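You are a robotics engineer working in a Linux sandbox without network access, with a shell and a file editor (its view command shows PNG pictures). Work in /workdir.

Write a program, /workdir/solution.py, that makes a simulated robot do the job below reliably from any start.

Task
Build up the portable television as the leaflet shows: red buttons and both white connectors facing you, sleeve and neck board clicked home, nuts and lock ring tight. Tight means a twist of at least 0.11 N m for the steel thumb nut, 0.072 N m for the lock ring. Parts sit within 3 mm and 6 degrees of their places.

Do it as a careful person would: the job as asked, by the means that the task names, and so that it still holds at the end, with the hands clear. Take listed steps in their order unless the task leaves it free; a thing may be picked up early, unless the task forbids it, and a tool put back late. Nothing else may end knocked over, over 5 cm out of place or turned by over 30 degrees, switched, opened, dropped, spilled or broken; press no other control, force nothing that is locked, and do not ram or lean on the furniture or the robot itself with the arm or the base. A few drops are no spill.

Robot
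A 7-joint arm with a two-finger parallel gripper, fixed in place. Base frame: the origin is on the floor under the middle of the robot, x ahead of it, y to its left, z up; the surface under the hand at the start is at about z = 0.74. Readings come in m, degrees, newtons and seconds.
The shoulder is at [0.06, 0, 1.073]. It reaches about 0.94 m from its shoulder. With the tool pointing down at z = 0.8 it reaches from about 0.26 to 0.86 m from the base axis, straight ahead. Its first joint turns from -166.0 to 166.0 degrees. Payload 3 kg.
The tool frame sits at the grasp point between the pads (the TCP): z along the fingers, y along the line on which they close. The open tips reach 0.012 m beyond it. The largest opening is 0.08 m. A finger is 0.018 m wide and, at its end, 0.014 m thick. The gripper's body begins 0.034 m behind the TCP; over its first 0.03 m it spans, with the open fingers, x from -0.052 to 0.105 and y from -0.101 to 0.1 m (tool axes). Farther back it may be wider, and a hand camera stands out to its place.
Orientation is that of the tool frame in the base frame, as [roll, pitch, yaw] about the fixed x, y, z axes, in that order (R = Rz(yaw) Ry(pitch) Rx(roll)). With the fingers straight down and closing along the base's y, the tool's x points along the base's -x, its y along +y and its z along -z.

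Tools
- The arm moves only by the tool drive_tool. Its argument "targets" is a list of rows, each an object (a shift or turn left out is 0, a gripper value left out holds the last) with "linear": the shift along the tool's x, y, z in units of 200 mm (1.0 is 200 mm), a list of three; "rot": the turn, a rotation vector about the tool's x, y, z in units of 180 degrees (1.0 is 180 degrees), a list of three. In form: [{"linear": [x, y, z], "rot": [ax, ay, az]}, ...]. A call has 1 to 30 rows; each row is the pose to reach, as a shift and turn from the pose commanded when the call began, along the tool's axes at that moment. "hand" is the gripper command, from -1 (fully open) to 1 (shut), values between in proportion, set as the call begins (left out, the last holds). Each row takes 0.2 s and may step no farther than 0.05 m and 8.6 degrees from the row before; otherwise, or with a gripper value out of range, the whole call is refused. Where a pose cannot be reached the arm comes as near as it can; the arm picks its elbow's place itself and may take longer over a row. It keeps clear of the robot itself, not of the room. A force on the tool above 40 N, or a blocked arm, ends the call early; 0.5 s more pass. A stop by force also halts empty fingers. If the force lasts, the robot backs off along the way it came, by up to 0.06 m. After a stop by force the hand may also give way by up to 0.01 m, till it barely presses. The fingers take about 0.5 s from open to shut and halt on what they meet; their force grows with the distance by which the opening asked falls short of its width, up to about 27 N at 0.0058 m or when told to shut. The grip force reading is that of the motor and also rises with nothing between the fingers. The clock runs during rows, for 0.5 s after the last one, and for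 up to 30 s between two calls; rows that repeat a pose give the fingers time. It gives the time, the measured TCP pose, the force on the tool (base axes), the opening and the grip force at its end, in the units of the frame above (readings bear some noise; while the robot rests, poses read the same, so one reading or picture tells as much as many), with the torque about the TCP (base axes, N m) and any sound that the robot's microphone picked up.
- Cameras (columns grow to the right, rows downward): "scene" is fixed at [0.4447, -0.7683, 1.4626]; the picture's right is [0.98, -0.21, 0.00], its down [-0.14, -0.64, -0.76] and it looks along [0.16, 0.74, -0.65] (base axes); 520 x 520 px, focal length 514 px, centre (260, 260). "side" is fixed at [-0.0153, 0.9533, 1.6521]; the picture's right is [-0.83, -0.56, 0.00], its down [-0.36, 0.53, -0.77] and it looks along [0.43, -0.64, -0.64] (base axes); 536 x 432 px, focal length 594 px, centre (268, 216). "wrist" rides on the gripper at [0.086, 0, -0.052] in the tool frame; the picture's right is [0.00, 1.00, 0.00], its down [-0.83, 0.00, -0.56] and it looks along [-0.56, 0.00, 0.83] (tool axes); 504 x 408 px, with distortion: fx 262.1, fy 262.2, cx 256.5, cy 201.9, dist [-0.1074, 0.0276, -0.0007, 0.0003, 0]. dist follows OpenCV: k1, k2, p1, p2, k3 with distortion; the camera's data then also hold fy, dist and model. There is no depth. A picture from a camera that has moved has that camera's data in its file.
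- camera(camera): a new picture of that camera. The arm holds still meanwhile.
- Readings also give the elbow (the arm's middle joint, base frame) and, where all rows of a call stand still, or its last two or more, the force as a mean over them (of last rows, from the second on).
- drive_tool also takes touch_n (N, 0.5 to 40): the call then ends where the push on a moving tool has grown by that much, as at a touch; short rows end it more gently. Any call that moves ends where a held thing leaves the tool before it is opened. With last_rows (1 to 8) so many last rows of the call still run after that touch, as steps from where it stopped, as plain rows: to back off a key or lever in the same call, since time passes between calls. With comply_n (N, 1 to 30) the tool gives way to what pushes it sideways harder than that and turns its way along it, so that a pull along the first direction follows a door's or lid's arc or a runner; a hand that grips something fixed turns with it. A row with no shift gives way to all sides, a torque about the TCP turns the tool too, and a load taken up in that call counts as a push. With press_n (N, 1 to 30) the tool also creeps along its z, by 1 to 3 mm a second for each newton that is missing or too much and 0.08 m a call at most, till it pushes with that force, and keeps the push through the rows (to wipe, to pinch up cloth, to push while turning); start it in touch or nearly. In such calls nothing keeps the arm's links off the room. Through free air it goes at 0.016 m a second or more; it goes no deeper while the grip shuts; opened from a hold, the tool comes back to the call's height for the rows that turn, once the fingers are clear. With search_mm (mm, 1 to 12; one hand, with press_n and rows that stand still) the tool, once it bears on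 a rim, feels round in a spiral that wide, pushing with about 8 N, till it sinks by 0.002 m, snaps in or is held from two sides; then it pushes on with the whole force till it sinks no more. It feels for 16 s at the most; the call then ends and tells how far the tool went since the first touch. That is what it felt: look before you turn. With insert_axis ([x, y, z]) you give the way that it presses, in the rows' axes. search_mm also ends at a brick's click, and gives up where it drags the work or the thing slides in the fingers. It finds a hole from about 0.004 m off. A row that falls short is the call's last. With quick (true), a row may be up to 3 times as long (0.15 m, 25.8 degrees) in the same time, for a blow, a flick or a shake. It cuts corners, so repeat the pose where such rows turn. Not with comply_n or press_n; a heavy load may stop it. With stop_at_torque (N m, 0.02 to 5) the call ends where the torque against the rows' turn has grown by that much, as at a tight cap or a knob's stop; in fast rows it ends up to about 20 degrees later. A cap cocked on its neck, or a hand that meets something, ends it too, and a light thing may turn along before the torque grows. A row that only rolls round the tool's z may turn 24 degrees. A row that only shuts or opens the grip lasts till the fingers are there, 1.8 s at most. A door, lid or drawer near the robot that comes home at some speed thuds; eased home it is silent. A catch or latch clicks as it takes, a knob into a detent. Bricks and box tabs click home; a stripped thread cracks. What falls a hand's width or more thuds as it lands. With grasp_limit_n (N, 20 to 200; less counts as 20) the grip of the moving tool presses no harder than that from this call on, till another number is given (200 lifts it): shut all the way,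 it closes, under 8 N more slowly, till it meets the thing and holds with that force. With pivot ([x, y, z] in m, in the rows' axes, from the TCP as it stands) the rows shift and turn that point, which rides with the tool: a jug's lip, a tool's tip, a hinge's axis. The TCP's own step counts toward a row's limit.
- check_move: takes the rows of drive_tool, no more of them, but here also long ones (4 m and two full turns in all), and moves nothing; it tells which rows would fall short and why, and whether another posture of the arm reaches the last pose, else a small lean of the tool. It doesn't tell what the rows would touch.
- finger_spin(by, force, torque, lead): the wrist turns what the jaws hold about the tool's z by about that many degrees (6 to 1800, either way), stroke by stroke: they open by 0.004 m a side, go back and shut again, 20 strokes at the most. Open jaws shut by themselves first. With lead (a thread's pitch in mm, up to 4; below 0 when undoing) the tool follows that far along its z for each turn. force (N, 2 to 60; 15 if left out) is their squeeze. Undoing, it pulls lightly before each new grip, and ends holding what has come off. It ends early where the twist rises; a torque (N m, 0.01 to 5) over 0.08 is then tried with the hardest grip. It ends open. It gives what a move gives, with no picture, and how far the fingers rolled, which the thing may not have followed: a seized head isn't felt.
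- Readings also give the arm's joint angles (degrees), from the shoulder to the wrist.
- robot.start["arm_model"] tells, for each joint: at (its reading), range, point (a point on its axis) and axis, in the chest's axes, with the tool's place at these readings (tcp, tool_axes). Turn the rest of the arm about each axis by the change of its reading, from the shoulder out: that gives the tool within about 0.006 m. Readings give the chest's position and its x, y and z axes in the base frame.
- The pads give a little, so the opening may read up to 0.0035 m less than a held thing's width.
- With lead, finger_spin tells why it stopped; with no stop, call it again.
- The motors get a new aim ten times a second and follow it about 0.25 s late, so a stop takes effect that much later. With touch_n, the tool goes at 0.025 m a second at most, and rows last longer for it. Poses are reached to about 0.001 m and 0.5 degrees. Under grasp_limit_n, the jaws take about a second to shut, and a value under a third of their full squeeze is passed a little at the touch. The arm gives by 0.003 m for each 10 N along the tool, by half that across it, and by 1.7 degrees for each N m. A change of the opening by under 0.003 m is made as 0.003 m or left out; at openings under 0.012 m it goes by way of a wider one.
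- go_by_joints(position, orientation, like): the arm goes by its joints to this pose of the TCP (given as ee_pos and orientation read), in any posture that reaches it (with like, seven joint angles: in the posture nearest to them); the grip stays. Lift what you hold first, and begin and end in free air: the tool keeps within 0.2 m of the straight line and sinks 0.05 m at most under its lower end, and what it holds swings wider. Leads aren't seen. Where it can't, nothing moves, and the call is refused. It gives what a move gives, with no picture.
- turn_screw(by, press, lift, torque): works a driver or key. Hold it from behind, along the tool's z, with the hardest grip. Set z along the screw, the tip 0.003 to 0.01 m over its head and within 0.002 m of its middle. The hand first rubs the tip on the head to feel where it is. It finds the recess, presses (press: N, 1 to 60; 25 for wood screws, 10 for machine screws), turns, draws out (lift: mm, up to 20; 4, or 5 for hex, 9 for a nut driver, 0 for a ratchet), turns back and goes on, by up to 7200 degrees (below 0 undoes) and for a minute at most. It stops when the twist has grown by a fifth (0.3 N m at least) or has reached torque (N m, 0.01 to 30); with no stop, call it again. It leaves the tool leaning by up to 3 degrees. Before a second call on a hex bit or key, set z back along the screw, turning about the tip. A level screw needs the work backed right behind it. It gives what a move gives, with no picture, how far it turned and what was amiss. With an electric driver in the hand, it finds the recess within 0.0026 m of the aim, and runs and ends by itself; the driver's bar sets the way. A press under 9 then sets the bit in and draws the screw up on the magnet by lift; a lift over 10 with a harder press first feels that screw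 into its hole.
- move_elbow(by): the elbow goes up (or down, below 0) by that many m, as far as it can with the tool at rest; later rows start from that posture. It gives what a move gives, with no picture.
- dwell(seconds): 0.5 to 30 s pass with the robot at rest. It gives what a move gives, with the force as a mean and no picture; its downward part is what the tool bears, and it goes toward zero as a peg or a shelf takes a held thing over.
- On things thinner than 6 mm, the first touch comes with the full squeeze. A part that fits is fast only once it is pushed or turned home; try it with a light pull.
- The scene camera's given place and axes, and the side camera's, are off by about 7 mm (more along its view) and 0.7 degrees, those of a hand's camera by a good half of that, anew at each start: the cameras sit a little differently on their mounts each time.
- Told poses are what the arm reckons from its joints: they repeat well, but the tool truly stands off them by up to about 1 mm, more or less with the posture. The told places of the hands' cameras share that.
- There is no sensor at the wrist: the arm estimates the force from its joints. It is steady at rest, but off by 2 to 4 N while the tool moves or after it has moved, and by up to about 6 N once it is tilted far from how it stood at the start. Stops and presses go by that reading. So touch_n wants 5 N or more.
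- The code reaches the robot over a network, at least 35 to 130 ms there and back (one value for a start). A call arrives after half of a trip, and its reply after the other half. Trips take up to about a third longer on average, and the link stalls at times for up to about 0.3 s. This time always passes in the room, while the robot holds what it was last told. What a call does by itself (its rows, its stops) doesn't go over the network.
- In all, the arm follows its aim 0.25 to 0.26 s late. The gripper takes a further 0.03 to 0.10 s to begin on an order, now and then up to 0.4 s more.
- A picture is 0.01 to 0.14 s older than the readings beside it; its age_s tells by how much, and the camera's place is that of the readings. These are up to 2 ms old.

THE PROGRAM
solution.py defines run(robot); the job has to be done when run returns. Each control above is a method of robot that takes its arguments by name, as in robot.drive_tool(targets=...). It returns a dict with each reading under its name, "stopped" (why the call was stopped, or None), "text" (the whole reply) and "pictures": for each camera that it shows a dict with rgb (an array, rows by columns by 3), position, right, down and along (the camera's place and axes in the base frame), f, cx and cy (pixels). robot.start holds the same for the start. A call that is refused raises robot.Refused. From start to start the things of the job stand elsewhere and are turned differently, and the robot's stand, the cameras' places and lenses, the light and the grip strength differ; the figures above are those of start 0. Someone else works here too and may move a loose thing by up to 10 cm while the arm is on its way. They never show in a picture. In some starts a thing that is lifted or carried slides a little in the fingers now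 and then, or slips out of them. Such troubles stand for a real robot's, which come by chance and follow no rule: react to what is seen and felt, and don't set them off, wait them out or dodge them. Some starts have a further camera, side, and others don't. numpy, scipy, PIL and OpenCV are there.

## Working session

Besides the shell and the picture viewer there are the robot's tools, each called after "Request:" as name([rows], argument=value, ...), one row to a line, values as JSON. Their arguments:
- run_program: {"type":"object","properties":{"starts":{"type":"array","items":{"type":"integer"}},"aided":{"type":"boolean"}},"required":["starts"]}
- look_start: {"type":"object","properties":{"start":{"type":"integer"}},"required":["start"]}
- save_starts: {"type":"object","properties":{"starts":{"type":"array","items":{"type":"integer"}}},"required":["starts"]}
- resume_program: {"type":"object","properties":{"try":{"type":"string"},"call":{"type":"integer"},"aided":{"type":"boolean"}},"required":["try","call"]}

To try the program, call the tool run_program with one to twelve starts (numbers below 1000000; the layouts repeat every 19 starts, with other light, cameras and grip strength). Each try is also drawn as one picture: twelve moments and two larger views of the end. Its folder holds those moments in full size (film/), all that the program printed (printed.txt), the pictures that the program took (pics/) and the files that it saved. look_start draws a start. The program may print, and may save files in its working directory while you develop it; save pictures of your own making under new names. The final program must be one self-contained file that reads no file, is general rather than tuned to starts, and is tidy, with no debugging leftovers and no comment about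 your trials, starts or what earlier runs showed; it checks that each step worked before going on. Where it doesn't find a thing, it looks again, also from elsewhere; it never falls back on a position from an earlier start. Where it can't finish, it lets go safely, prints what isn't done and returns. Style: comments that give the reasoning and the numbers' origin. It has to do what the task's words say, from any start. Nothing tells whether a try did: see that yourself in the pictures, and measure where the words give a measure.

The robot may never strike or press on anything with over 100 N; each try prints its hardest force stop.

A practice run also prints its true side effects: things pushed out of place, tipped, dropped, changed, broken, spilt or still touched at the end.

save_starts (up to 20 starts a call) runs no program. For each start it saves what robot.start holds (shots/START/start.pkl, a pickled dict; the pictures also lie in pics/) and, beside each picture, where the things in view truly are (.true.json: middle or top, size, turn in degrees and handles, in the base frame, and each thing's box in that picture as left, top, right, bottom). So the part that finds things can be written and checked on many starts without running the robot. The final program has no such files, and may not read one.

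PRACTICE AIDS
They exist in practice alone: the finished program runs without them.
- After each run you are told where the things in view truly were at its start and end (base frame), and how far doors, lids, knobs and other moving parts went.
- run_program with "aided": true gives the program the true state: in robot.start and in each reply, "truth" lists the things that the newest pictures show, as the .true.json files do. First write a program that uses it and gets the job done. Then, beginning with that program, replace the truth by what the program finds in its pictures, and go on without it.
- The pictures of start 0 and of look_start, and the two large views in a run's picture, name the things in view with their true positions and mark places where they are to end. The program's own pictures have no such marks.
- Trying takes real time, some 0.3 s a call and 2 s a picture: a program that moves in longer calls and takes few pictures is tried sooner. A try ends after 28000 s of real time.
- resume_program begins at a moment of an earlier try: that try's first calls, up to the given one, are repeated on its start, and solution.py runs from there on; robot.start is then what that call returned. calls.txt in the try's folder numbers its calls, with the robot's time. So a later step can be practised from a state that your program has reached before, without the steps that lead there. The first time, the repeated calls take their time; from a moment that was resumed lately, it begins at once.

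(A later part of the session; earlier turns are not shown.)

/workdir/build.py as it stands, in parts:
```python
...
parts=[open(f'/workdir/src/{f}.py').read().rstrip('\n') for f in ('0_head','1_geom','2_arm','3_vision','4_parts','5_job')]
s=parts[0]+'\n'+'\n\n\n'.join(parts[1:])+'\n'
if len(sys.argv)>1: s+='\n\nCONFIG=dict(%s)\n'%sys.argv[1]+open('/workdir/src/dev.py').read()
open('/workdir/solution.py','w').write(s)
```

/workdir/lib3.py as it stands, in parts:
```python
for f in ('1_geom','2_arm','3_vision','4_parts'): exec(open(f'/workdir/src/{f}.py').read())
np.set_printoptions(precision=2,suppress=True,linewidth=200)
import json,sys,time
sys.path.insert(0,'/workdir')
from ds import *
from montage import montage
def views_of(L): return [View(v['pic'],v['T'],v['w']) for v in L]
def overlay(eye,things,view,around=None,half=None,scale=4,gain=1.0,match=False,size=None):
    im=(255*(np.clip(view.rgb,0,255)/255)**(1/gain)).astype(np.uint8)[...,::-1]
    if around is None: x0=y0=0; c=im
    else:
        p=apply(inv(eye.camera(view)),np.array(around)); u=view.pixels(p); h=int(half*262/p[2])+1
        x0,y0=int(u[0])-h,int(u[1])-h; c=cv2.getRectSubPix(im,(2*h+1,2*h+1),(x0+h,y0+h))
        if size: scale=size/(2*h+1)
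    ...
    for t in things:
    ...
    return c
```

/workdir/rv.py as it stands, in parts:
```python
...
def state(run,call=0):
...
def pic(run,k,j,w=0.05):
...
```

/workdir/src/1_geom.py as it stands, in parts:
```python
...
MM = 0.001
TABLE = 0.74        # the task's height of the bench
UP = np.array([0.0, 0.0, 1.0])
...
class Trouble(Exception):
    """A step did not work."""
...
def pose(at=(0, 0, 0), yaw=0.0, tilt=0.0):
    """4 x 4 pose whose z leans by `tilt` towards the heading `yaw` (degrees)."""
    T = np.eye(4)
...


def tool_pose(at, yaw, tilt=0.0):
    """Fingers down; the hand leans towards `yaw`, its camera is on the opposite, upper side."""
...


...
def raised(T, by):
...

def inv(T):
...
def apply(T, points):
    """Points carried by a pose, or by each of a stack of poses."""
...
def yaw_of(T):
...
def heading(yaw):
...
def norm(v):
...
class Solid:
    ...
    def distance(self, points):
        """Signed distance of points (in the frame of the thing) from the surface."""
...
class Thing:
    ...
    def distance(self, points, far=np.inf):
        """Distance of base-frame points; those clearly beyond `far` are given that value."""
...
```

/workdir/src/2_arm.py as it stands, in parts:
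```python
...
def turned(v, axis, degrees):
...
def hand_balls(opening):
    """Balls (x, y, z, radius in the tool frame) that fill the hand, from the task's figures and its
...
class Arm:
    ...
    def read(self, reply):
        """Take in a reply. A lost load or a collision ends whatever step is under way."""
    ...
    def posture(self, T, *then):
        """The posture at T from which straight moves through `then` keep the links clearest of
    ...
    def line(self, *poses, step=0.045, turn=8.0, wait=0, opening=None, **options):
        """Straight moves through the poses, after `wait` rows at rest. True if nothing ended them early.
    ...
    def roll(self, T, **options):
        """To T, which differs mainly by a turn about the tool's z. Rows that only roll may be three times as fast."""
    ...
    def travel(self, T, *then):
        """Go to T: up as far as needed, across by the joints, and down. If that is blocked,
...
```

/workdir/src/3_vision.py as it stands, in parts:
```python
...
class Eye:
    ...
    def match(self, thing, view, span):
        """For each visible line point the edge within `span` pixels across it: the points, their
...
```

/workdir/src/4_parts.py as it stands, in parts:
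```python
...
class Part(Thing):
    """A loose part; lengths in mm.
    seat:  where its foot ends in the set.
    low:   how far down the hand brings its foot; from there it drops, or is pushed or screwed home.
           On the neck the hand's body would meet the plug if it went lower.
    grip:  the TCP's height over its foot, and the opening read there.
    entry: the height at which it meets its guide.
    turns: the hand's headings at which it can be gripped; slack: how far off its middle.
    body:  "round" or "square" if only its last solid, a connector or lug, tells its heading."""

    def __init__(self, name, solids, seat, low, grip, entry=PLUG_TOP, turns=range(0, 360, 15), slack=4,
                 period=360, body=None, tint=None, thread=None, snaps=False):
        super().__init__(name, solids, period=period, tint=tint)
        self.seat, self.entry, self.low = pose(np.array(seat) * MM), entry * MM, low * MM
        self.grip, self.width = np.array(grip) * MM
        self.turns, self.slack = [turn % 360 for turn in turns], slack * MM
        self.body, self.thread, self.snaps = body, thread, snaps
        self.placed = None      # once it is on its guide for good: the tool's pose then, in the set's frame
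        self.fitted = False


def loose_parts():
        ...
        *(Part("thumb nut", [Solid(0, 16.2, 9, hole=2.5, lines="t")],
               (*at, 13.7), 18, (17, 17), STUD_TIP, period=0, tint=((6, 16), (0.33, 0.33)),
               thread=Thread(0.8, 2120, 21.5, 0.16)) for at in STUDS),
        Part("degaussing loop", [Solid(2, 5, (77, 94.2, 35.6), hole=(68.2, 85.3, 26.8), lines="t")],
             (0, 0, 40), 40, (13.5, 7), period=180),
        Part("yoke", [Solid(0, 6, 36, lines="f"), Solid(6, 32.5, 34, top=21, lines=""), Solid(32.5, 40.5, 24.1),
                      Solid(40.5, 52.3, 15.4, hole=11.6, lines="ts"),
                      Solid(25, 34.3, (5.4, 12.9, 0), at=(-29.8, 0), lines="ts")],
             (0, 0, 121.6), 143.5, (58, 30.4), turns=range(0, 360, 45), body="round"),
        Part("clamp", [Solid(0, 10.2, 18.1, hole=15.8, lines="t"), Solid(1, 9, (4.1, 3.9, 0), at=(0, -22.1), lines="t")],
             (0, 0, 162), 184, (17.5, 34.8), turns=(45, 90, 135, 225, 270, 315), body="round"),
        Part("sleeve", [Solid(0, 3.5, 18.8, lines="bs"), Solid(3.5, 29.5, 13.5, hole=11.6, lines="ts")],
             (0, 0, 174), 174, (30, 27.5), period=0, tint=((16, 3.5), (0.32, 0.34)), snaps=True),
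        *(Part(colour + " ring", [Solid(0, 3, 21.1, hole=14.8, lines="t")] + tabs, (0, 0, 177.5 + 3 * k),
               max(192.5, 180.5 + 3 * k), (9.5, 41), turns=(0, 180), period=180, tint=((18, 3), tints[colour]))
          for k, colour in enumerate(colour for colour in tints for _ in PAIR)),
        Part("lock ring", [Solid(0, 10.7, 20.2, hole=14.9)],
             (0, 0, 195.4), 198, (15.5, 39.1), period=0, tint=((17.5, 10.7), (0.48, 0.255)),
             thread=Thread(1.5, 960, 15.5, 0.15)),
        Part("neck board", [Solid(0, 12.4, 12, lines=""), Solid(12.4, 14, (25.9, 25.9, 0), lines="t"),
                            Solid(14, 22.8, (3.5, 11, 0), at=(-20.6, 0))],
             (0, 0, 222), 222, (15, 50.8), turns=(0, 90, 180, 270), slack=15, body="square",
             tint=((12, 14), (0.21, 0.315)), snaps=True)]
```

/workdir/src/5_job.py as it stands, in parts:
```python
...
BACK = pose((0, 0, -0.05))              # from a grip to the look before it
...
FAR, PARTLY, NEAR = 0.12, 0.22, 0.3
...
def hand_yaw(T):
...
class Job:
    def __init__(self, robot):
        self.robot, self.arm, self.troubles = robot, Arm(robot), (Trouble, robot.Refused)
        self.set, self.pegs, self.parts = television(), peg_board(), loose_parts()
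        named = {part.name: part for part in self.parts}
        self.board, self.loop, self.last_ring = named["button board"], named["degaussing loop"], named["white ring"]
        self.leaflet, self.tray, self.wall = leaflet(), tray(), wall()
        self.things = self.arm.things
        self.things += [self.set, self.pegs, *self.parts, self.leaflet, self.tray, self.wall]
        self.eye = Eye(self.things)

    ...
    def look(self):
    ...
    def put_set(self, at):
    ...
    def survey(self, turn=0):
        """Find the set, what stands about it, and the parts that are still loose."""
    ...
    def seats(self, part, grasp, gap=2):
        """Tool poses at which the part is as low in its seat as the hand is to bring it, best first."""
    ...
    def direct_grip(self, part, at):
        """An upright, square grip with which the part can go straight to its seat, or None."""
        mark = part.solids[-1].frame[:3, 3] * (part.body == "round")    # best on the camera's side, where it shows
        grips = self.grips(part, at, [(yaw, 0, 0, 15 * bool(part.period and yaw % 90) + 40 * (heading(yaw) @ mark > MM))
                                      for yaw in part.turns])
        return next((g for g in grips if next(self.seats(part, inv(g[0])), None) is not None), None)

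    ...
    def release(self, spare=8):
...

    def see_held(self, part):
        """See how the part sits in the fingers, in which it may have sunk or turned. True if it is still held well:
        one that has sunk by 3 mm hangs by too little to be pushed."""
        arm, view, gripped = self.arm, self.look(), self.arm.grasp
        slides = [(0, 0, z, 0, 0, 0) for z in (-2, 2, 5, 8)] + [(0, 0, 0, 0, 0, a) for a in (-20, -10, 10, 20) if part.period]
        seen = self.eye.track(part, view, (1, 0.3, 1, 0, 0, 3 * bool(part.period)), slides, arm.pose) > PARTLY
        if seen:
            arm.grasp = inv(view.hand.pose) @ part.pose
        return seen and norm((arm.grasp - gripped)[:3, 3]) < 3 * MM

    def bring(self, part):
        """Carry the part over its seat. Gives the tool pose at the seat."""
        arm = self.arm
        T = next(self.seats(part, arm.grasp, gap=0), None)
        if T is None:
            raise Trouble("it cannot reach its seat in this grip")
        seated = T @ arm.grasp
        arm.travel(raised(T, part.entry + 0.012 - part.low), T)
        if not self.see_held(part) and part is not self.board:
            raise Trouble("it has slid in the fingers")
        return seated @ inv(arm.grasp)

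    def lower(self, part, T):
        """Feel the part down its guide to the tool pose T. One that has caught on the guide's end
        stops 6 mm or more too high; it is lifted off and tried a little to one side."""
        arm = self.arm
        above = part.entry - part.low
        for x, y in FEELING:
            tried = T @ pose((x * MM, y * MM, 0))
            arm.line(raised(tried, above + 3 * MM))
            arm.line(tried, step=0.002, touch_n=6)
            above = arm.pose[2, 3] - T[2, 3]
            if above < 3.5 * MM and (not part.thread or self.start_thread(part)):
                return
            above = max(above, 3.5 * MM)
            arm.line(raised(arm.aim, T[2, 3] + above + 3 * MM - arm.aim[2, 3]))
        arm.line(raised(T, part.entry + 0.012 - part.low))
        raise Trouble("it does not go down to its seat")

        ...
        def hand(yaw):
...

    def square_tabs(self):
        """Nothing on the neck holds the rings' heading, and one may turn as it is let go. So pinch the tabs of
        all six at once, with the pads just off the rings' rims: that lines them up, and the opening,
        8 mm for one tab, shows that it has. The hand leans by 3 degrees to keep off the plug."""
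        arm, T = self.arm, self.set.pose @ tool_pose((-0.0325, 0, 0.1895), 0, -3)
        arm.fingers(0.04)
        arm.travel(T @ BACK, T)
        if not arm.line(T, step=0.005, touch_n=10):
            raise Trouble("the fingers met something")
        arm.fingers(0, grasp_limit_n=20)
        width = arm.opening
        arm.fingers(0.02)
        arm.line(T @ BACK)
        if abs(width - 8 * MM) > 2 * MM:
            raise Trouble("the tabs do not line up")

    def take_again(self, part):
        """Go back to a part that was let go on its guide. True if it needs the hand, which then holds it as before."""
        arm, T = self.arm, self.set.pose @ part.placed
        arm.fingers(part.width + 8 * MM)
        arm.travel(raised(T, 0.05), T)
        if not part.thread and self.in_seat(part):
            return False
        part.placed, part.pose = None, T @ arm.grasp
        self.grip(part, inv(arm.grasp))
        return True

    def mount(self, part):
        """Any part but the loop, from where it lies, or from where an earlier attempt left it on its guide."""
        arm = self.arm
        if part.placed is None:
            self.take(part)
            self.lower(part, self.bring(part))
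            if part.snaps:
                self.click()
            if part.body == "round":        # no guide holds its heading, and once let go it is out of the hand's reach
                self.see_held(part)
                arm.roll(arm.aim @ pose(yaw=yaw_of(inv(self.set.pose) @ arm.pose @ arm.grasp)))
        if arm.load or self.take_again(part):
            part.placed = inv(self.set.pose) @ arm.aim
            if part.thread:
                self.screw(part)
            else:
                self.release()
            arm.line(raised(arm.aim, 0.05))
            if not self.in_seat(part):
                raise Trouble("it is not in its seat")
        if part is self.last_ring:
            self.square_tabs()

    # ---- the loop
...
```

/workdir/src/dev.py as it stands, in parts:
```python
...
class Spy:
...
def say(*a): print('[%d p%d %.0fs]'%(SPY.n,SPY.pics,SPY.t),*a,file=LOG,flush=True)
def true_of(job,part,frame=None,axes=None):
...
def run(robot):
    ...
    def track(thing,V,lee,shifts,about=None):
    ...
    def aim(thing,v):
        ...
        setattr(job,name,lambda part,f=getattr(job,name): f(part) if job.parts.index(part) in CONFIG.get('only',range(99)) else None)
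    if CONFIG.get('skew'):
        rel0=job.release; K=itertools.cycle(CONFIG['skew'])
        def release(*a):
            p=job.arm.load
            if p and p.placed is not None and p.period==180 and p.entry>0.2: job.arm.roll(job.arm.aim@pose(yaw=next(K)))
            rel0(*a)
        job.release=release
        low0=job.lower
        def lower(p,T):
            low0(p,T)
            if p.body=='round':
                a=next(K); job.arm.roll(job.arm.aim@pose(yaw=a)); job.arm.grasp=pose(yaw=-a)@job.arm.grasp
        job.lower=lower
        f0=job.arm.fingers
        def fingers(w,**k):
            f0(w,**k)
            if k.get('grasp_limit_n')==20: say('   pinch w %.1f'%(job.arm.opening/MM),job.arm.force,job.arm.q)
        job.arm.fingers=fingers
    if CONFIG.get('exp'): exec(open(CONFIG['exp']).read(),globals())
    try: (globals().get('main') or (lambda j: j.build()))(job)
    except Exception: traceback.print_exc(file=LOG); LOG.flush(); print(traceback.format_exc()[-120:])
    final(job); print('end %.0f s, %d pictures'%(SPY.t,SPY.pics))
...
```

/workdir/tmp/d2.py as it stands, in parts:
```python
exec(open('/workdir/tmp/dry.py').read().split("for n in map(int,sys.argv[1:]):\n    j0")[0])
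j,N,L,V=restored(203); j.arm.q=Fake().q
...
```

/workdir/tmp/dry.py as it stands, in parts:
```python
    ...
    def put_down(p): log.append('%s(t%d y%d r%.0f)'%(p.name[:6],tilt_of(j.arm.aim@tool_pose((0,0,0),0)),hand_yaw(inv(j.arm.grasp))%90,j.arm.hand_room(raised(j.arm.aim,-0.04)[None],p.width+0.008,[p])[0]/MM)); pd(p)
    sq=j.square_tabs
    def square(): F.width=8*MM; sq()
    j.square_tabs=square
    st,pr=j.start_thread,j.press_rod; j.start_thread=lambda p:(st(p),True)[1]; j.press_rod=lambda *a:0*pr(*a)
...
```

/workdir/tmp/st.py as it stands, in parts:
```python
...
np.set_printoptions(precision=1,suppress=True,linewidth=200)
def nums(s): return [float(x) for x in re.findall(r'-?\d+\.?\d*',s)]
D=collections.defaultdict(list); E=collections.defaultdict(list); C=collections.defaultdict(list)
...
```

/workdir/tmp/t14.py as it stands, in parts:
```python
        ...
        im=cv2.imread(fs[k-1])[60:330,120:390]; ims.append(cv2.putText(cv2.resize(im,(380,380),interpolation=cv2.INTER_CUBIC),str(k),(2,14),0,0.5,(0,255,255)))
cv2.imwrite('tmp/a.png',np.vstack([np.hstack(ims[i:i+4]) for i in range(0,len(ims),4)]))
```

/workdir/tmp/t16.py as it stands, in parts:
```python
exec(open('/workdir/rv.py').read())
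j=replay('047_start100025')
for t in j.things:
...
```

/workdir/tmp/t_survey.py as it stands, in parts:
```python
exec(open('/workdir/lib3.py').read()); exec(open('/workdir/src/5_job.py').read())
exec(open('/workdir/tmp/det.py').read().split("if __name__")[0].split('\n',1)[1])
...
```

Request:
run_program(starts=[1920,1921,1922,1923], aided=true)

```text
start 1920: the program ran to its end; ended at 519 s after 337 calls; force stops 0; side effects: none; picture: runs/049_start1920/film.png
truly, at the start (base frame, m): oval speaker middle [0.622, 0.203, 0.754], turned -97.0 degrees; button board middle [0.711, -0.27, 0.768], turned -90.0 degrees; degaussing loop middle [0.704, 0.383, 0.744], turned 26.0 degrees; deflection yoke middle [0.909, 0.214, 0.766], turned 61.0 degrees; yoke clamp middle [0.779, -0.422, 0.745], turned 89.0 degrees; purity ring middle [0.636, -0.311, 0.761], turned -90.0 degrees; purity ring middle [0.555, -0.24, 0.761], turned -90.0 degrees; four-pole ring middle [0.555, -0.38, 0.761], turned -90.0 degrees; four-pole ring middle [0.635, -0.24, 0.761], turned -90.0 degrees; six-pole ring middle [0.555, -0.31, 0.761], turned -90.0 degrees; six-pole ring middle [0.635, -0.38, 0.761], turned -90.0 degrees; steel thumb nut middle [0.842, 0.038, 0.748], turned 18.0 degrees; steel thumb nut middle [0.798, -0.081, 0.748], turned -121.0 degrees; magnet sleeve middle [0.774, -0.166, 0.755], turned -46.0 degrees; lock ring middle [0.421, -0.447, 0.745], turned -99.0 degrees; neck board middle [0.79, 0.154, 0.751], turned 25.0 degrees
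truly, at the end (base frame, m): oval speaker middle [0.622, 0.203, 0.754], turned -97.0 degrees; button board middle [0.711, -0.27, 0.768], turned -90.0 degrees; degaussing loop middle [0.704, 0.383, 0.744], turned 26.0 degrees; deflection yoke middle [0.625, 0.02, 0.888], turned -104.0 degrees; yoke clamp middle [0.626, 0.017, 0.907], turned -74.0 degrees; purity ring middle [0.625, 0.02, 0.92], turned -90.0 degrees; purity ring middle [0.625, 0.02, 0.922], turned -90.0 degrees; four-pole ring middle [0.625, 0.02, 0.925], turned -90.0 degrees; four-pole ring middle [0.625, 0.02, 0.928], turned -90.0 degrees; six-pole ring middle [0.625, 0.02, 0.933], turned -90.0 degrees; six-pole ring middle [0.625, 0.02, 0.931], turned -90.0 degrees; steel thumb nut middle [0.842, 0.038, 0.748], turned 18.0 degrees; steel thumb nut middle [0.798, -0.081, 0.748], turned -121.0 degrees; magnet sleeve middle [0.625, 0.02, 0.929], turned 44.0 degrees; lock ring middle [0.625, 0.02, 0.94], turned -1.0 degrees; neck board middle [0.79, 0.154, 0.751], turned 25.0 degrees
end 519 s, 50 pictures

start 1921: the program ran to its end; ended at 496 s after 334 calls; force stops 0; side effects: none; picture: runs/049_start1921/film.png
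truly, at the start (base frame, m): oval speaker middle [0.934, 0.036, 0.754], turned -17.0 degrees; button board middle [0.711, -0.37, 0.768], turned -90.0 degrees; degaussing loop middle [0.533, 0.208, 0.744], turned -56.0 degrees; deflection yoke middle [0.76, 0.194, 0.766], turned 46.0 degrees; yoke clamp middle [0.786, -0.418, 0.745], turned 41.0 degrees; purity ring middle [0.635, -0.41, 0.761], turned -90.0 degrees; purity ring middle [0.555, -0.34, 0.761], turned -90.0 degrees; four-pole ring middle [0.555, -0.48, 0.761], turned -90.0 degrees; four-pole ring middle [0.635, -0.34, 0.761], turned -90.0 degrees; six-pole ring middle [0.555, -0.41, 0.761], turned -90.0 degrees; six-pole ring middle [0.635, -0.48, 0.761], turned -90.0 degrees; steel thumb nut middle [0.745, 0.112, 0.748], turned -80.0 degrees; steel thumb nut middle [0.785, -0.218, 0.748], turned 165.0 degrees; magnet sleeve middle [0.465, -0.341, 0.755], turned -4.0 degrees; lock ring middle [0.674, -0.54, 0.745], turned 105.0 degrees; neck board middle [0.816, -0.023, 0.751], turned 44.0 degrees
truly, at the end (base frame, m): oval speaker middle [0.934, 0.036, 0.754], turned -17.0 degrees; button board middle [0.711, -0.37, 0.768], turned -90.0 degrees; degaussing loop middle [0.533, 0.208, 0.744], turned -56.0 degrees; deflection yoke middle [0.625, -0.08, 0.888], turned -103.0 degrees; yoke clamp middle [0.626, -0.083, 0.907], turned -72.0 degrees; purity ring middle [0.625, -0.08, 0.92], turned -90.0 degrees; purity ring middle [0.625, -0.081, 0.922], turned -92.0 degrees; four-pole ring middle [0.625, -0.08, 0.925], turned -90.0 degrees; four-pole ring middle [0.625, -0.081, 0.928], turned -91.0 degrees; six-pole ring middle [0.625, -0.08, 0.933], turned -90.0 degrees; six-pole ring middle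 [0.625, -0.081, 0.931], turned -90.0 degrees; steel thumb nut middle [0.745, 0.112, 0.748], turned -80.0 degrees; steel thumb nut middle [0.785, -0.218, 0.748], turned 165.0 degrees; magnet sleeve middle [0.625, -0.08, 0.929], turned 102.0 degrees; lock ring middle [0.625, -0.08, 0.94], turned 65.0 degrees; neck board middle [0.816, -0.023, 0.751], turned 44.0 degrees
end 496 s, 50 pictures

start 1922: the program ran to its end; ended at 472 s after 318 calls; force stops 0; side effects: none; picture: runs/049_start1922/film.png
truly, at the start (base frame, m): oval speaker middle [0.776, 0.258, 0.754], turned 2.0 degrees; button board middle [0.711, -0.17, 0.768], turned -90.0 degrees; degaussing loop middle [0.552, 0.379, 0.744], turned -13.0 degrees; deflection yoke middle [0.887, 0.215, 0.766], turned -38.0 degrees; yoke clamp middle [0.781, -0.04, 0.745], turned -66.0 degrees; purity ring middle [0.635, -0.21, 0.761], turned -90.0 degrees; purity ring middle [0.555, -0.14, 0.761], turned -90.0 degrees; four-pole ring middle [0.555, -0.28, 0.761], turned -90.0 degrees; four-pole ring middle [0.635, -0.14, 0.761], turned -90.0 degrees; six-pole ring middle [0.555, -0.21, 0.761], turned -90.0 degrees; six-pole ring middle [0.635, -0.28, 0.761], turned -90.0 degrees; steel thumb nut middle [0.784, -0.235, 0.748], turned -13.0 degrees; steel thumb nut middle [0.803, 0.161, 0.748], turned 172.0 degrees; magnet sleeve middle [0.629, -0.35, 0.755], turned 52.0 degrees; lock ring middle [0.449, -0.325, 0.745], turned -74.0 degrees; neck board middle [0.792, 0.385, 0.751], turned 80.0 degrees
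truly, at the end (base frame, m): oval speaker middle [0.776, 0.258, 0.754], turned 2.0 degrees; button board middle [0.711, -0.17, 0.768], turned -90.0 degrees; degaussing loop middle [0.552, 0.379, 0.744], turned -13.0 degrees; deflection yoke middle [0.625, 0.121, 0.888], turned -104.0 degrees; yoke clamp middle [0.626, 0.117, 0.907], turned -74.0 degrees; purity ring middle [0.625, 0.121, 0.92], turned -90.0 degrees; purity ring middle [0.625, 0.121, 0.922], turned -91.0 degrees; four-pole ring middle [0.625, 0.12, 0.928], turned -91.0 degrees; four-pole ring middle [0.625, 0.121, 0.925], turned -91.0 degrees; six-pole ring middle [0.625, 0.12, 0.933], turned -91.0 degrees; six-pole ring middle [0.625, 0.12, 0.931], turned -91.0 degrees; steel thumb nut middle [0.784, -0.235, 0.748], turned -13.0 degrees; steel thumb nut middle [0.803, 0.161, 0.748], turned 172.0 degrees; magnet sleeve middle [0.625, 0.121, 0.929], turned 133.0 degrees; lock ring middle [0.625, 0.121, 0.94], turned 18.0 degrees; neck board middle [0.792, 0.385, 0.751], turned 80.0 degrees
end 472 s, 49 pictures

start 1923: the program ran to its end; ended at 478 s after 320 calls; force stops 0; side effects: none; picture: runs/049_start1923/film.png
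truly, at the start (base frame, m): oval speaker middle [0.694, 0.32, 0.754], turned 165.0 degrees; button board middle [0.711, -0.27, 0.768], turned -90.0 degrees; degaussing loop middle [0.539, 0.321, 0.744], turned 82.0 degrees; deflection yoke middle [0.828, 0.239, 0.766], turned 165.0 degrees; yoke clamp middle [0.365, -0.234, 0.745], turned 118.0 degrees; purity ring middle [0.635, -0.31, 0.761], turned -90.0 degrees; purity ring middle [0.555, -0.24, 0.761], turned -90.0 degrees; four-pole ring middle [0.555, -0.38, 0.761], turned -90.0 degrees; four-pole ring middle [0.634, -0.24, 0.761], turned -93.0 degrees; six-pole ring middle [0.554, -0.31, 0.761], turned -92.0 degrees; six-pole ring middle [0.635, -0.38, 0.761], turned -90.0 degrees; steel thumb nut middle [0.773, 0.079, 0.748], turned -135.0 degrees; steel thumb nut middle [0.585, -0.44, 0.748], turned -151.0 degrees; magnet sleeve middle [0.764, -0.398, 0.755], turned -84.0 degrees; lock ring middle [0.487, -0.438, 0.745], turned -4.0 degrees; neck board middle [0.439, -0.052, 0.751], turned 61.0 degrees
truly, at the end (base frame, m): oval speaker middle [0.694, 0.32, 0.754], turned 165.0 degrees; button board middle [0.711, -0.27, 0.768], turned -90.0 degrees; degaussing loop middle [0.539, 0.321, 0.744], turned 82.0 degrees; deflection yoke middle [0.626, 0.02, 0.888], turned -102.0 degrees; yoke clamp middle [0.628, 0.017, 0.907], turned -71.0 degrees; purity ring middle [0.625, 0.021, 0.92], turned -89.0 degrees; purity ring middle [0.625, 0.02, 0.922], turned -90.0 degrees; four-pole ring middle [0.625, 0.02, 0.928], turned -90.0 degrees; four-pole ring middle [0.625, 0.02, 0.925], turned -90.0 degrees; six-pole ring middle [0.625, 0.02, 0.933], turned -90.0 degrees; six-pole ring middle [0.625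, 0.02, 0.931], turned -90.0 degrees; steel thumb nut middle [0.773, 0.079, 0.748], turned -135.0 degrees; steel thumb nut middle [0.585, -0.44, 0.748], turned -151.0 degrees; magnet sleeve middle [0.625, 0.02, 0.929], turned 156.0 degrees; lock ring middle [0.625, 0.02, 0.94], turned 105.0 degrees; neck board middle [0.439, -0.052, 0.751], turned 61.0 degrees
end 478 s, 49 pictures
```

```bash
cd /workdir; for s in 1920 1923; do grep -A40 "> mount yoke" runs/049_start$s/log.txt | grep "yoke\|clamp\|lower" | cut -c1-170; done; grep -h "pinch\|square" runs/049*/log.txt | awk 'NR<6'; grep -h -A2 "> square" runs/049*/log.txt | cut -c1-150
```

```text
[43 p14 57s]  > mount yoke
[47 p15 92s]   track yoke 0.74 [ 0.4  0.2  0.   0.   0.  -0.9] true [0.1 0.1 0. ] yaw 0 tilt 0
[47 p15 92s]   aim yoke 2
[47 p15 92s]   track yoke 0.74 [ 0. -0.  0.  0.  0. -2.] true [0.1 0.1 0. ] yaw 0 tilt 0
[52 p15 99s]  > put_down yoke
[62 p16 115s]   track yoke 0.67 [0.1 0.7 0.  0.  0.  0.6] true [-0.6  0.2  0. ] yaw 0 tilt 0
[62 p16 115s]   aim yoke 8
[62 p16 115s]   track yoke 0.67 [-0.   0.   0.   0.  -0.  -7.2] true [-0.6  0.2  0. ] yaw -0 tilt 0
[71 p17 126s]   track yoke 0.53 [-0.7  0.1  0.3  0.   0.   0.1] true [-0.1  0.4 -0.2] yaw -1 tilt 0
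[74 p17 137s]   < lower w 30.4 F [ 0.8 -1.  -0.7] yaw 90 tilt 0 foot [  0.2   0.4 143.2]
[77 p18 139s]   track yoke 0.50 [ 0.4  0.  -0.4  0.  -0.   1.8] true [-0.1  0.1  0.9] yaw -14 tilt 0
[82 p19 144s]   fit yoke 1 0.47 [ 0.3 -0.1  0.5  0.2  0.2 -4.9] true [-0.1  0.2  0.4] yaw -14 tilt 0
[82 p19 144s]  > mount clamp
[87 p20 151s]   track clamp 0.73 [-0.5  0.4  0.   0.   0.   0.9] true [ 0.  -0.1  0. ] yaw -1 tilt 0
[87 p20 151s]   aim clamp 2
[87 p20 151s]   track clamp 0.73 [-0.   0.   0.   0.   0.  -1.9] true [ 0.  -0.2  0. ] yaw -1 tilt 0
[92 p20 158s]  > put_down clamp
[102 p21 174s]   track clamp 0.52 [ 1.3 -0.6  0.  -0.   0.  -0.4] true [ 0.2 -0.9  0. ] yaw 0 tilt 0
[102 p21 174s]   aim clamp -0
[102 p21 174s]   track clamp 0.52 [ 0. -0.  0. -0. -0. -0.] true [ 0.2 -0.9  0. ] yaw 0 tilt 0
[111 p22 186s]   track clamp 0.42 [ 0.3 -0.2 -0.7  0.   0.   1.3] true [-0.2 -0.1  0.6] yaw 1 tilt 0
[113 p22 194s]   < lower w 34.7 F [-0.6  0.3  0.8] yaw 92 tilt 0 foot [  0.4  -0.7 183.9]
[116 p23 196s]   track clamp 0.37 [-0.1 -0.1  0.1 -0.  -0.  -0.2] true [ 0.4 -0.2  0.8] yaw 17 tilt 0
[121 p24 200s]   fit clamp 1 0.41 [ 0.   0.6 -0.7 -1.   0.1 -0.3] true [-0.2  1.1  0. ] yaw 16 tilt 0
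[143 p26 231s]   < lower w 27.4 F [-0.1 -0.6  2.1] yaw 120 tilt 0 foot [ -0.2   0.4 174.3]
[43 p14 56s]  > mount yoke
[47 p15 94s]   track yoke 0.68 [-0.1 -0.1  0.   0.   0.  -0.6] true [0.6 0.1 0. ] yaw 1 tilt 0
[47 p15 94s]   aim yoke -0
[47 p15 94s]   track yoke 0.68 [-0. -0.  0.  0.  0. -0.] true [0.6 0.1 0. ] yaw 1 tilt 0
[56 p16 105s]   track yoke 0.57 [-0.2  0.2  0.4 -0.  -0.  -0.7] true [-0.3 -0.1 -0.6] yaw 0 tilt 0
[59 p16 117s]   < lower w 30.4 F [ 0.9  1.1 -0.1] yaw 90 tilt 0 foot [  0.    0.3 143.3]
[62 p17 119s]   track yoke 0.54 [ 0.2 -0.3 -0.3  0.   0.   3.4] true [0.2 0.4 0.4] yaw -12 tilt 0
[67 p18 123s]   fit yoke 1 0.59 [  0.8  -0.   -0.2   0.4   0.2 -10.4] true [ 0.9 -0.3  0.4] yaw -12 tilt 0
[67 p18 123s]  > mount clamp
[71 p19 129s]   track clamp 0.76 [0.6 0.1 0.  0.  0.  0.5] true [ 0.4 -0.2  0. ] yaw 1 tilt 0
[71 p19 129s]   aim clamp 0
[71 p19 129s]   track clamp 0.76 [ 0.  0.  0.  0.  0. -0.] true [ 0.4 -0.2  0. ] yaw 1 tilt 0
[80 p20 140s]   track clamp 0.61 [ 0.4 -0.  -1.2 -0.   0.  -0.2] true [-0.5 -0.3  0.3] yaw 1 tilt 0
[82 p20 146s]   < lower w 34.6 F [0.9 0.5 2.2] yaw 90 tilt 0 foot [ -0.    0.8 183.9]
[85 p21 148s]   track clamp 0.42 [ 0.2 -0.  -0.2 -0.   0.   0.1] true [-0.5 -0.5  1. ] yaw 15 tilt 0
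[90 p22 153s]   fit clamp 1 0.40 [ 0.8  0.5 -0.6 -0.9  0.2 -0.8] true [1.6 0.5 0. ] yaw 19 tilt 0
[122 p25 200s]   < lower w 27.8 F [-0.2  0.8  5.2] yaw 120 tilt 0 foot [  0.3  -0.4 175.4]
[145 p28 231s]   < lower w 40.8 F [-0.2 -0.3  1.1] yaw 0 tilt 0 foot [ -0.4  -0.3 192.2]
[272 p45 401s]  > square_tabs
[276 p45 409s]    pinch w 7.8 [ 1.  -1.6  0.4] [[  0.5   8.    1.6 132.3  -0.5  36.8   2.6]]
[301 p47 442s]    pinch w 39.0 [0.7 0.6 0.1] [[  -4.3   11.3    6.4  122.4   -1.7   46.2 -136.8]]
[305 p47 449s]    pinch w 38.4 [-0.1 -0.3  0.8] [[  -5.8   11.4    8.   122.4   -2.4   46.3 -136.1]]
[309 p47 456s]    pinch w 39.3 [0.4 0.5 0.8] [[  -7.1   11.5    9.3  122.4   -2.8   46.3 -135.9]]
[272 p45 401s]  > square_tabs
[276 p45 409s]    pinch w 7.8 [ 1.  -1.6  0.4] [[  0.5   8.    1.6 132.3  -0.5  36.8   2.6]]
[278 p45 411s]  > mount lock ring
--
[254 p44 362s]  > square_tabs
[258 p44 369s]    pinch w 7.8 [-0.2  1.2  0.5] [[-15.    8.8   6.3 131.2  -0.7  37.1  -8. ]]
[260 p44 371s]  > mount lock ring
--
[253 p44 360s]  > square_tabs
[257 p44 367s]    pinch w 7.8 [-0.6  1.1  0.7] [[ 18.7   9.9  -5.8 129.6   0.7  37.7  12.3]]
[259 p44 369s]  > mount lock ring
--
[255 p44 366s]  > square_tabs
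[259 p44 373s]    pinch w 7.8 [0.5 0.  1.1] [[  1.2   7.9   1.  132.4  -0.4  36.6   2.6]]
[261 p44 375s]  > mount lock ring
```

```bash
cd /workdir; cat > tmp/t17.py <<'E'
exec(open('/workdir/rv.py').read())
def nums(s): return [float(x) for x in re.findall(r'-?\d+\.?\d*',s)]
ims=[]; res=[]
for f in sorted(glob.glob('runs/049*/log.txt'))+sorted(glob.glob('runs/04[25]*/log.txt')):
    run=f.split('/')[1]; held=False; j=None; first=True
    for l in open(f):
        head,_,b=l.partition('] '); b=b.strip()
        if b.startswith('< grip'): held=True
        if b.startswith('> '): held=False
        m=re.match(r'track (yoke|clamp) (\d\.\d\d) \[(.*?)\] true \[(.*?)\] yaw (\S+) tilt (\S+)',b)
        if m and held:
            k=int(nums(head)[1]); j=j or state(run); p=j.parts[5+(m[1]=='clamp')]; v=pic(run,k,j,p.width); T=v.hand.pose
            true=j.set.pose@pose(yaw=0)
            hy=hand_yaw(inv(j.set.pose)@T); low=(inv(j.set.pose)@T)[2,3]<0.215
            # believed: square to the set unless forced
            gy=round(hy/45)*45
            p.pose=P=T@inv(tool_pose(UP*p.grip,gy)); j.things[:]=[p,j.set]
            j.eye.track(p,v,(1,0.3,1,0,0,0),[],T); P=p.pose
            truth=(float(m[5])-nums(m[3])[5])+(0 if low else 0)
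            j.eye.aim(p,v); a=yaw_of(inv(P)@p.pose)
            j.eye.track(p,v,(1,0.3,1,0,0,5),[(0,0,0,0,0,t) for t in (-8,8)],T); a2=yaw_of(inv(P)@p.pose)
            print(run[-4:],k,m[1],'low' if low else '   ','grip yaw',gy,'truth %.0f aim %.0f fit %.1f'%(truth,a,a2))
            if '049' in run and (low or len(ims)%4==3):
                im=overlay(j.eye,[p],v,apply(P,UP*p.height*0.6),0.045,gain=1.3,size=380)[:380,:380]
                ims.append(cv2.putText(np.ascontiguousarray(im),'%s %d %.0f %.1f'%(run[-4:],k,a,a2),(2,12),0,0.45,(0,255,255)))
ims=ims[:8]
cv2.imwrite('tmp/a.png',np.vstack([np.hstack(ims[i:i+4]) for i in range(0,len(ims),4)]))
E
python3 tmp/t17.py
```

```text
1920 17 yoke     grip yaw 90 truth -1 aim 28 fit 29.7
1920 18 yoke low grip yaw 90 truth -16 aim 28 fit 14.5
1920 22 clamp     grip yaw 90 truth -0 aim 10 fit 10.0
1920 23 clamp low grip yaw 90 truth 17 aim -0 fit 1.7
1921 16 yoke     grip yaw -90 truth 1 aim -28 fit -20.2
1921 17 yoke low grip yaw -90 truth -12 aim -28 fit -30.7
1921 21 clamp     grip yaw 90 truth -0 aim 10 fit 0.2
1921 22 clamp low grip yaw 90 truth 15 aim -0 fit -0.4
1922 17 yoke     grip yaw -90 truth -0 aim -22 fit -13.3
1922 18 yoke low grip yaw -90 truth -14 aim -30 fit -32.0
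1922 21 clamp     grip yaw -45 truth 1 aim 180 fit -179.9
1922 22 clamp low grip yaw -45 truth 15 aim 0 fit -0.3
1923 16 yoke     grip yaw 90 truth 1 aim 20 fit 13.3
1923 17 yoke low grip yaw 90 truth -15 aim 22 fit 20.2
1923 20 clamp     grip yaw 90 truth 1 aim 12 fit 0.8
1923 21 clamp low grip yaw 90 truth 15 aim 136 fit 137.1
1902 50 yoke     grip yaw -90 truth 1 aim -22 fit -22.1
1902 54 clamp     grip yaw 90 truth 0 aim 12 fit 0.5
1903 92 yoke     grip yaw 180 truth 1 aim 112 fit 114.7
1903 95 clamp     grip yaw -45 truth 1 aim 178 fit 179.6
1904 34 yoke     grip yaw 180 truth -1 aim -110 fit -112.6
1904 37 clamp     grip yaw -90 truth 4 aim 8 fit 5.1
1909 35 yoke     grip yaw 0 truth 0 aim -10 fit -0.0
1909 38 clamp     grip yaw -90 truth -3 aim 138 fit 139.9
1913 34 yoke     grip yaw 90 truth 55 aim 54 fit 54.6
1913 37 clamp     grip yaw 90 truth 1 aim 26 fit 22.8
1914 36 yoke     grip yaw 0 truth 0 aim -8 fit 0.0
1914 39 clamp     grip yaw 90 truth 0 aim 10 fit 1.5
1915 63 yoke     grip yaw 90 truth 3 aim 22 fit 18.4
1915 66 clamp     grip yaw -90 truth 1 aim 156 fit 155.7
1917 36 yoke     grip yaw 180 truth 0 aim 110 fit 113.1
1917 39 clamp     grip yaw -90 truth 1 aim 6 fit 2.5
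1905 35 yoke     grip yaw 90 truth -0 aim 30 fit 32.5
1905 38 clamp     grip yaw 45 truth 1 aim -2 fit -0.1
1907 50 yoke     grip yaw -90 truth 1 aim -30 fit -31.9
1907 53 clamp     grip yaw 45 truth 0 aim -2 fit -1.1
1908 34 yoke     grip yaw 90 truth 0 aim 22 fit 13.3
1908 37 clamp     grip yaw 45 truth 1 aim -0 fit 0.4
1911 35 yoke     grip yaw 90 truth -1 aim 28 fit 30.5
1911 39 clamp     grip yaw 90 truth 1 aim 14 fit 13.9
1912 35 yoke     grip yaw 90 truth -1 aim 28 fit 29.6
1912 38 clamp     grip yaw -90 truth 1 aim -4 fit -0.9
1916 35 yoke     grip yaw -90 truth 1 aim -30 fit -32.3
1916 39 clamp     grip yaw 90 truth 1 aim 10 fit 11.3
1918 35 yoke     grip yaw -90 truth 0 aim -26 fit -22.9
1918 52 clamp     grip yaw 90 truth 0 aim 12 fit 2.0
1919 51 yoke     grip yaw 90 truth 0 aim 30 fit 17.9
1919 54 clamp     grip yaw 45 truth -0 aim -2 fit -0.1
```

View /workdir/tmp/a.png

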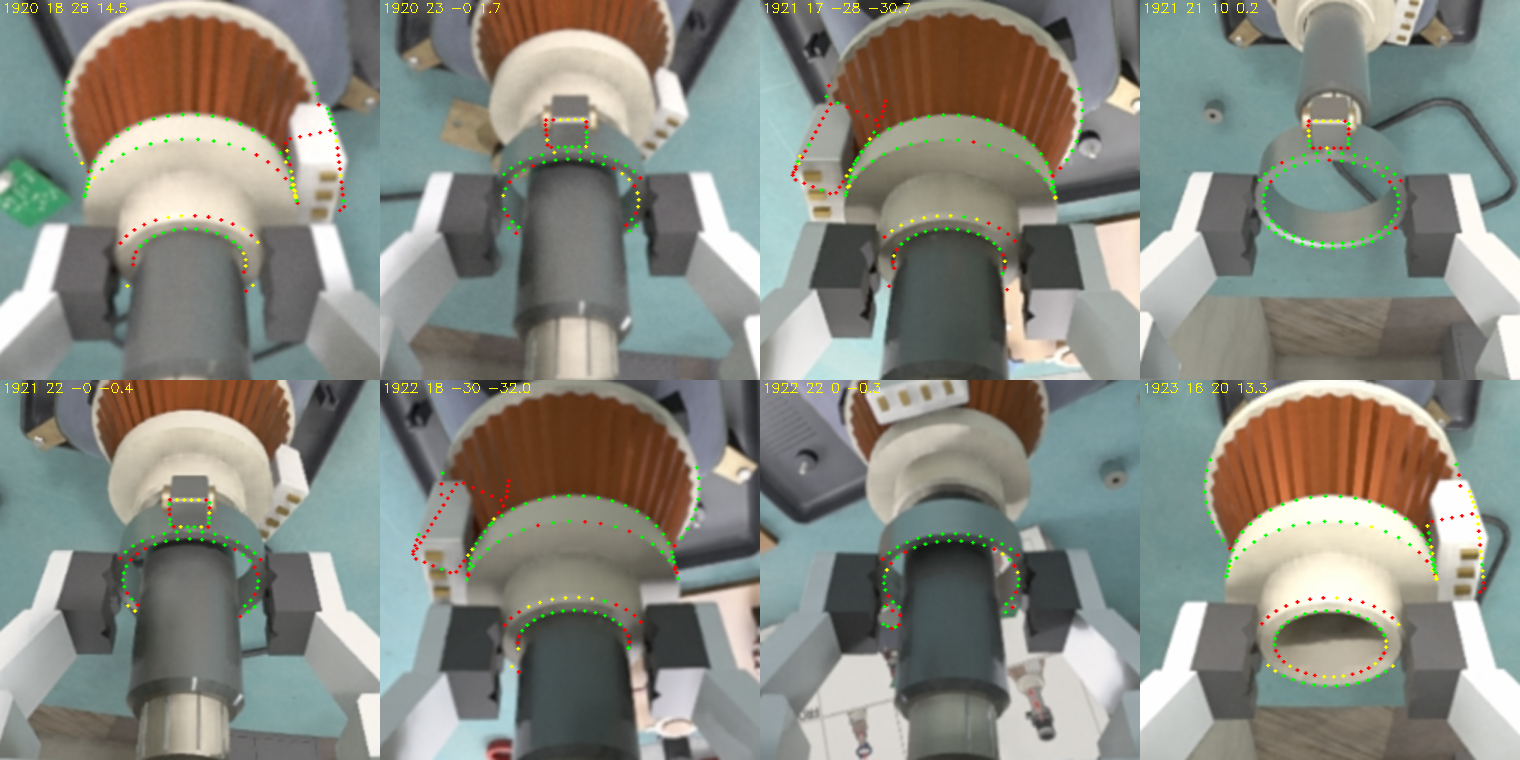

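```bash
cd /workdir; cat > tmp/t15.py <<'E'
exec(open('/workdir/rv.py').read())
j=state('047_start100025')
for p in j.parts: p.pose=None
p=j.parts[5]
B,F=hand_balls(0.056); Fs=hand_balls(0.026)[1]
for lean,out,z in ((0,39,158),(5,38,159),(8,37,159),(10,36,159),(12,36,159),(15,36,159),(20,36,159)):
    row=[]
    for y in (-0.08,0.02,0.12):
        j.put_set(pose((0.625,y,TABLE))); p.pose=j.set.pose@p.seat
        T=j.set.pose@tool_pose((-out*MM,0,z*MM),180,lean); way=np.array([T@pose((0,0,-b)) for b in (0,0.01,0.02,0.03,0.05)])
        j.arm.q=np.array([[0,0,0,120,0,50,0.]]); row.append(j.arm.posture(T@BACK,T,T@BACK))
    d=j.set.distance(apply(way,B[:,:3]))-B[:,3]
    print(lean,out,'body',d.min(1)/MM,B[d.min(0).argmin()]/MM,'shut',[round(float(min(s.distance(apply(inv(p.pose)@T,Fs[:,:3]))-Fs[:,3])/MM),1) for s in p.solids]); print('    ',*[None if r is None else r[0].round() for r in row])
E
python3 tmp/t15.py
```

```text
0 39 body [ 1.94  3.96  6.99 10.8  19.54] [ 48.   0. -88.  12.] shut [18.5, 9.5, 10.5, 19.7, 0.1]
     [  -9.    7.    0.  130.   -0.   43. -189.] [   2.    6.   -0.  131.    0.   43. -178.] [  13.    8.   -0.  128.    0.   44. -167.]
5 38 body [ 6.75  9.25 13.13 16.57 25.97] [ 48.   0. -88.  12.] shut [19.9, 8.8, 8.7, 19.1, 0.1]
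     [ -18.    5.   10.  134.   -0.   36. -189.] [   5.    4.   -3.  135.   -0.   36. -178.] [  24.    6.  -11.  133.    0.   37. -167.]
8 37 body [ 8.69 11.83 15.71 19.22 29.14] [ 68.   0. -82.  12.] shut [20.2, 7.8, 7.4, 18.2, 0.1]
     [   7.    4.  -16.  137.    4.   32. -192.] [   9.    3.   -7.  138.    0.   32. -178.] [   8.    5.    6.  135.   -4.   33. -163.]
10 36 body [ 9.33 13.21 16.94 20.67 30.97] [ 68.   0. -82.  12.] shut [19.7, 6.9, 6.3, 17.3, 0.1]
     [   1.    3.  -10.  138.    4.   29. -192.] [  13.    2.  -11.  139.    0.   29. -178.] [  16.    4.   -3.  137.   -4.   30. -163.]
12 36 body [ 9.94 15.55 19.16 23.03 33.64] [ 68.   0. -82.  12.] shut [19.5, 6.8, 6.1, 17.1, 0.1]
     [  -9.    2.   -0.  140.    4.   26. -192.] [  20.    2.  -18.  141.   -0.   25. -178.] [  27.    4.  -14.  138.   -4.   27. -163.]
15 36 body [11.71 15.47 21.22 26.56 37.68] [ 95.   0. -68.  23.] shut [19.3, 6.7, 5.7, 16.6, 0.1]
     [ -36.    2.   27.  142.    4.   21. -193.] [  43.    1.  -41.  144.    0.   21. -178.] [  18.    3.   -5.  141.   -8.   22. -160.]
20 36 body [ 9.05 14.61 21.74 29.81 44.46] [ 95.   0. -68.  23.] shut [18.9, 6.6, 5.2, 15.9, 0.1]
     [-100.   54.   89.  139.  -79.   47. -139.] [ -89.   47.   90.  140.  -78.   45. -126.] [  11.    2.    1.  144.  -16.   15. -153.]
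```

```bash
cd /workdir; python3 - <<'E'
p='src/4_parts.py'; s=open(p).read()
def rep(a,b):
    global s
    assert s.count(a)==1,(s.count(a),a); s=s.replace(a,b)
rep('''    body:  "round" or "square" if only its last solid, a connector or lug, tells its heading."""
''','''    body:  "round" or "square" if only its last solid, a connector or lug, tells its heading.
    pinch: where the fingers take its connector, lug or tabs once it is seated: the TCP's place in the set, the
           hand's heading and lean (8 mm or more off the neck), and the width between the fingers."""
''')
rep('''period=360, body=None, tint=None, thread=None, snaps=False):''','''period=360, body=None, tint=None, thread=None, snaps=False, pinch=None):''')
rep('''self.body, self.thread, self.snaps = body, thread, snaps''','''self.body, self.thread, self.snaps, self.pinch = body, thread, snaps, pinch''')
rep('''turns=range(0, 360, 45), body="round"),''','''turns=range(0, 360, 45), body="round", pinch=((-35, 0, 159), 180, 10, 25.8)),''')
rep('''turns=(45, 90, 135, 225, 270, 315), body="round"),''','''turns=(45, 90, 135, 225, 270, 315), body="round",
             pinch=((0, -33.3, 172), 90, -30, 8)),''')
rep('''period=180, tint=((18, 3), tints[colour]))
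''','''period=180, tint=((18, 3), tints[colour]),
               pinch=((-32.5, 0, 189.5), 0, -3, 8) if k == 5 else None)     # one pinch takes the tabs of all six
''')
open(p,'w').write(s)

p='src/5_job.py'; s=open(p).read()
rep('''        self.board, self.loop, self.last_ring = named["button board"], named["degaussing loop"], named["white ring"]
''','''        self.board, self.loop = named["button board"], named["degaussing loop"]
''')
a=s.index('    def square_tabs'); b=s.index('    def take_again')
s=s[:a]+'''    def square_up(self, part):
        """Nothing on the neck holds a part's heading, and it may turn in the fingers or as it drops. So pinch its
        connector, lug or tabs from both sides: that turns them square, and the opening shows that it has."""
        arm, (at, yaw, tilt, width) = self.arm, part.pinch
        T = self.set.pose @ tool_pose(np.array(at) * MM, yaw, tilt)
        arm.fingers((width + 32) * MM)
        arm.travel(T @ BACK, T)
        if not arm.line(T, step=0.005, touch_n=10):
            raise Trouble("the fingers met something")
        arm.fingers(0, grasp_limit_n=20)
        off = arm.opening - width * MM
        self.release(12)
        arm.line(T @ BACK)
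        if abs(off) > 2 * MM:
            raise Trouble("it does not turn square")

'''+s[b:]
rep('''        if part is self.last_ring:
            self.square_tabs()
''','''        if part.pinch:
            self.square_up(part)
''')
a=s.index('    def see_held'); b=s.index('    def lower')
s=s[:a]+'''    def bring(self, part):
        """Carry the part over its seat and see how it sits in the fingers, in which it may have sunk or turned.
        Gives the tool pose at the seat. One that has sunk by 3 mm hangs by too little to be pushed."""
        arm, gripped = self.arm, self.arm.grasp
        T = next(self.seats(part, gripped, gap=0), None)
        if T is None:
            raise Trouble("it cannot reach its seat in this grip")
        arm.travel(raised(T, part.entry + 0.012 - part.low), T)
        view, turns = self.look(), bool(part.period) and part.body != "round"      # the fingers hide a lug or connector
        slides = [(0, 0, z, 0, 0, 0) for z in (-2, 2, 5, 8)] + [(0, 0, 0, 0, 0, a) for a in (-20, -10, 10, 20) if turns]
        seen = self.eye.track(part, view, (1, 0.3, 1, 0, 0, 3 * turns), slides, arm.pose) > PARTLY
        if seen:
            arm.grasp = inv(view.hand.pose) @ part.pose
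        if part is not self.board and (not seen or norm((arm.grasp - gripped)[:3, 3]) > 3 * MM):
            raise Trouble("it has slid in the fingers")
        return T @ gripped @ inv(arm.grasp)

'''+s[b:]
rep('''            if part.body == "round":        # no guide holds its heading, and once let go it is out of the hand's reach
                self.see_held(part)
                arm.roll(arm.aim @ pose(yaw=yaw_of(inv(self.set.pose) @ arm.pose @ arm.grasp)))
''','')
rep('''        mark = part.solids[-1].frame[:3, 3] * (part.body == "round")    # best on the camera's side, where it shows
''','''        mark = part.solids[-1].frame[:3, 3] * (part.body == "round")    # best on the camera's side, where it shows
''')
open(p,'w').write(s)

p='src/dev.py'; s=open(p).read()
s=s.replace('square_tabs','square_up')
rep("if p and p.placed is not None and p.period==180 and p.entry>0.2: job","if p and p.placed is not None and p.period and p.entry>0.2 and not p.snaps: job")
a=s.index("        low0=job.lower"); b=s.index("        f0=job.arm.fingers"); s=s[:a]+s[b:]
open(p,'w').write(s)
p='tmp/dry.py'; s=open(p).read()
rep("""sq=j.square_tabs
    def square(): F.width=8*MM; sq()
    j.square_tabs=square""","""sq=j.square_up
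    def square(p): F.width=p.pinch[3]*MM; sq(p)
    j.square_up=square""")
open(p,'w').write(s)
E
python3 tmp/dry.py 190 193 198 201 2>&1 | grep -v '^ *$' | cut -c1-200 | head -20
cat > tmp/exp_pinch.py <<'E'
def main(job):
    job.survey()
    for p in job.parts[5:7]:
        job.mount(p); job.arm.travel(job.set.pose@tool_pose((0,0,0.27),0)); job.look(); p.pose=job.set.pose@p.seat; say('END',p.name,true_of(job,p))
    for a in (-22,25):
        for p in job.parts[5:7]:
            at,yaw,tilt,w=p.pinch; keep=p.pinch
            # turn it off by a skewed pinch in two steps, then square it again
            for b in (a/2,a):
                p.pinch=(apply(pose(yaw=b*0.6),np.array(at,float)),yaw+b*0.6,tilt,w)
                try: job.square_up(p)
                except Trouble as e: say('skewing',e)
            job.arm.travel(job.set.pose@tool_pose((0,0,0.27),0)); job.look(); say('SKEWED',p.name,true_of(job,p))
            p.pinch=keep; job.square_up(p)
            job.arm.travel(job.set.pose@tool_pose((0,0,0.27),0)); job.look(); say('END',p.name,true_of(job,p))
E
python3 build.py "only=[5,6],skew=[20,-20],exp='/workdir/tmp/exp_pinch.py'"
```

```text
190 0 sim 786 cpu 20 thumb (t9 y30 r8) yoke(t10 y89 r50) neck b(t20 y89 r25)
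193 3 sim 770 cpu 18 yoke(t20 y44 r8) neck b(t19 y89 r25)
198 8 sim 767 cpu 19 lock r(t20 y14 r15) neck b(t10 y0 r13)
201 11 sim 778 cpu 20 clamp(t10 y45 r16) lock r(t9 y90 r21)
```

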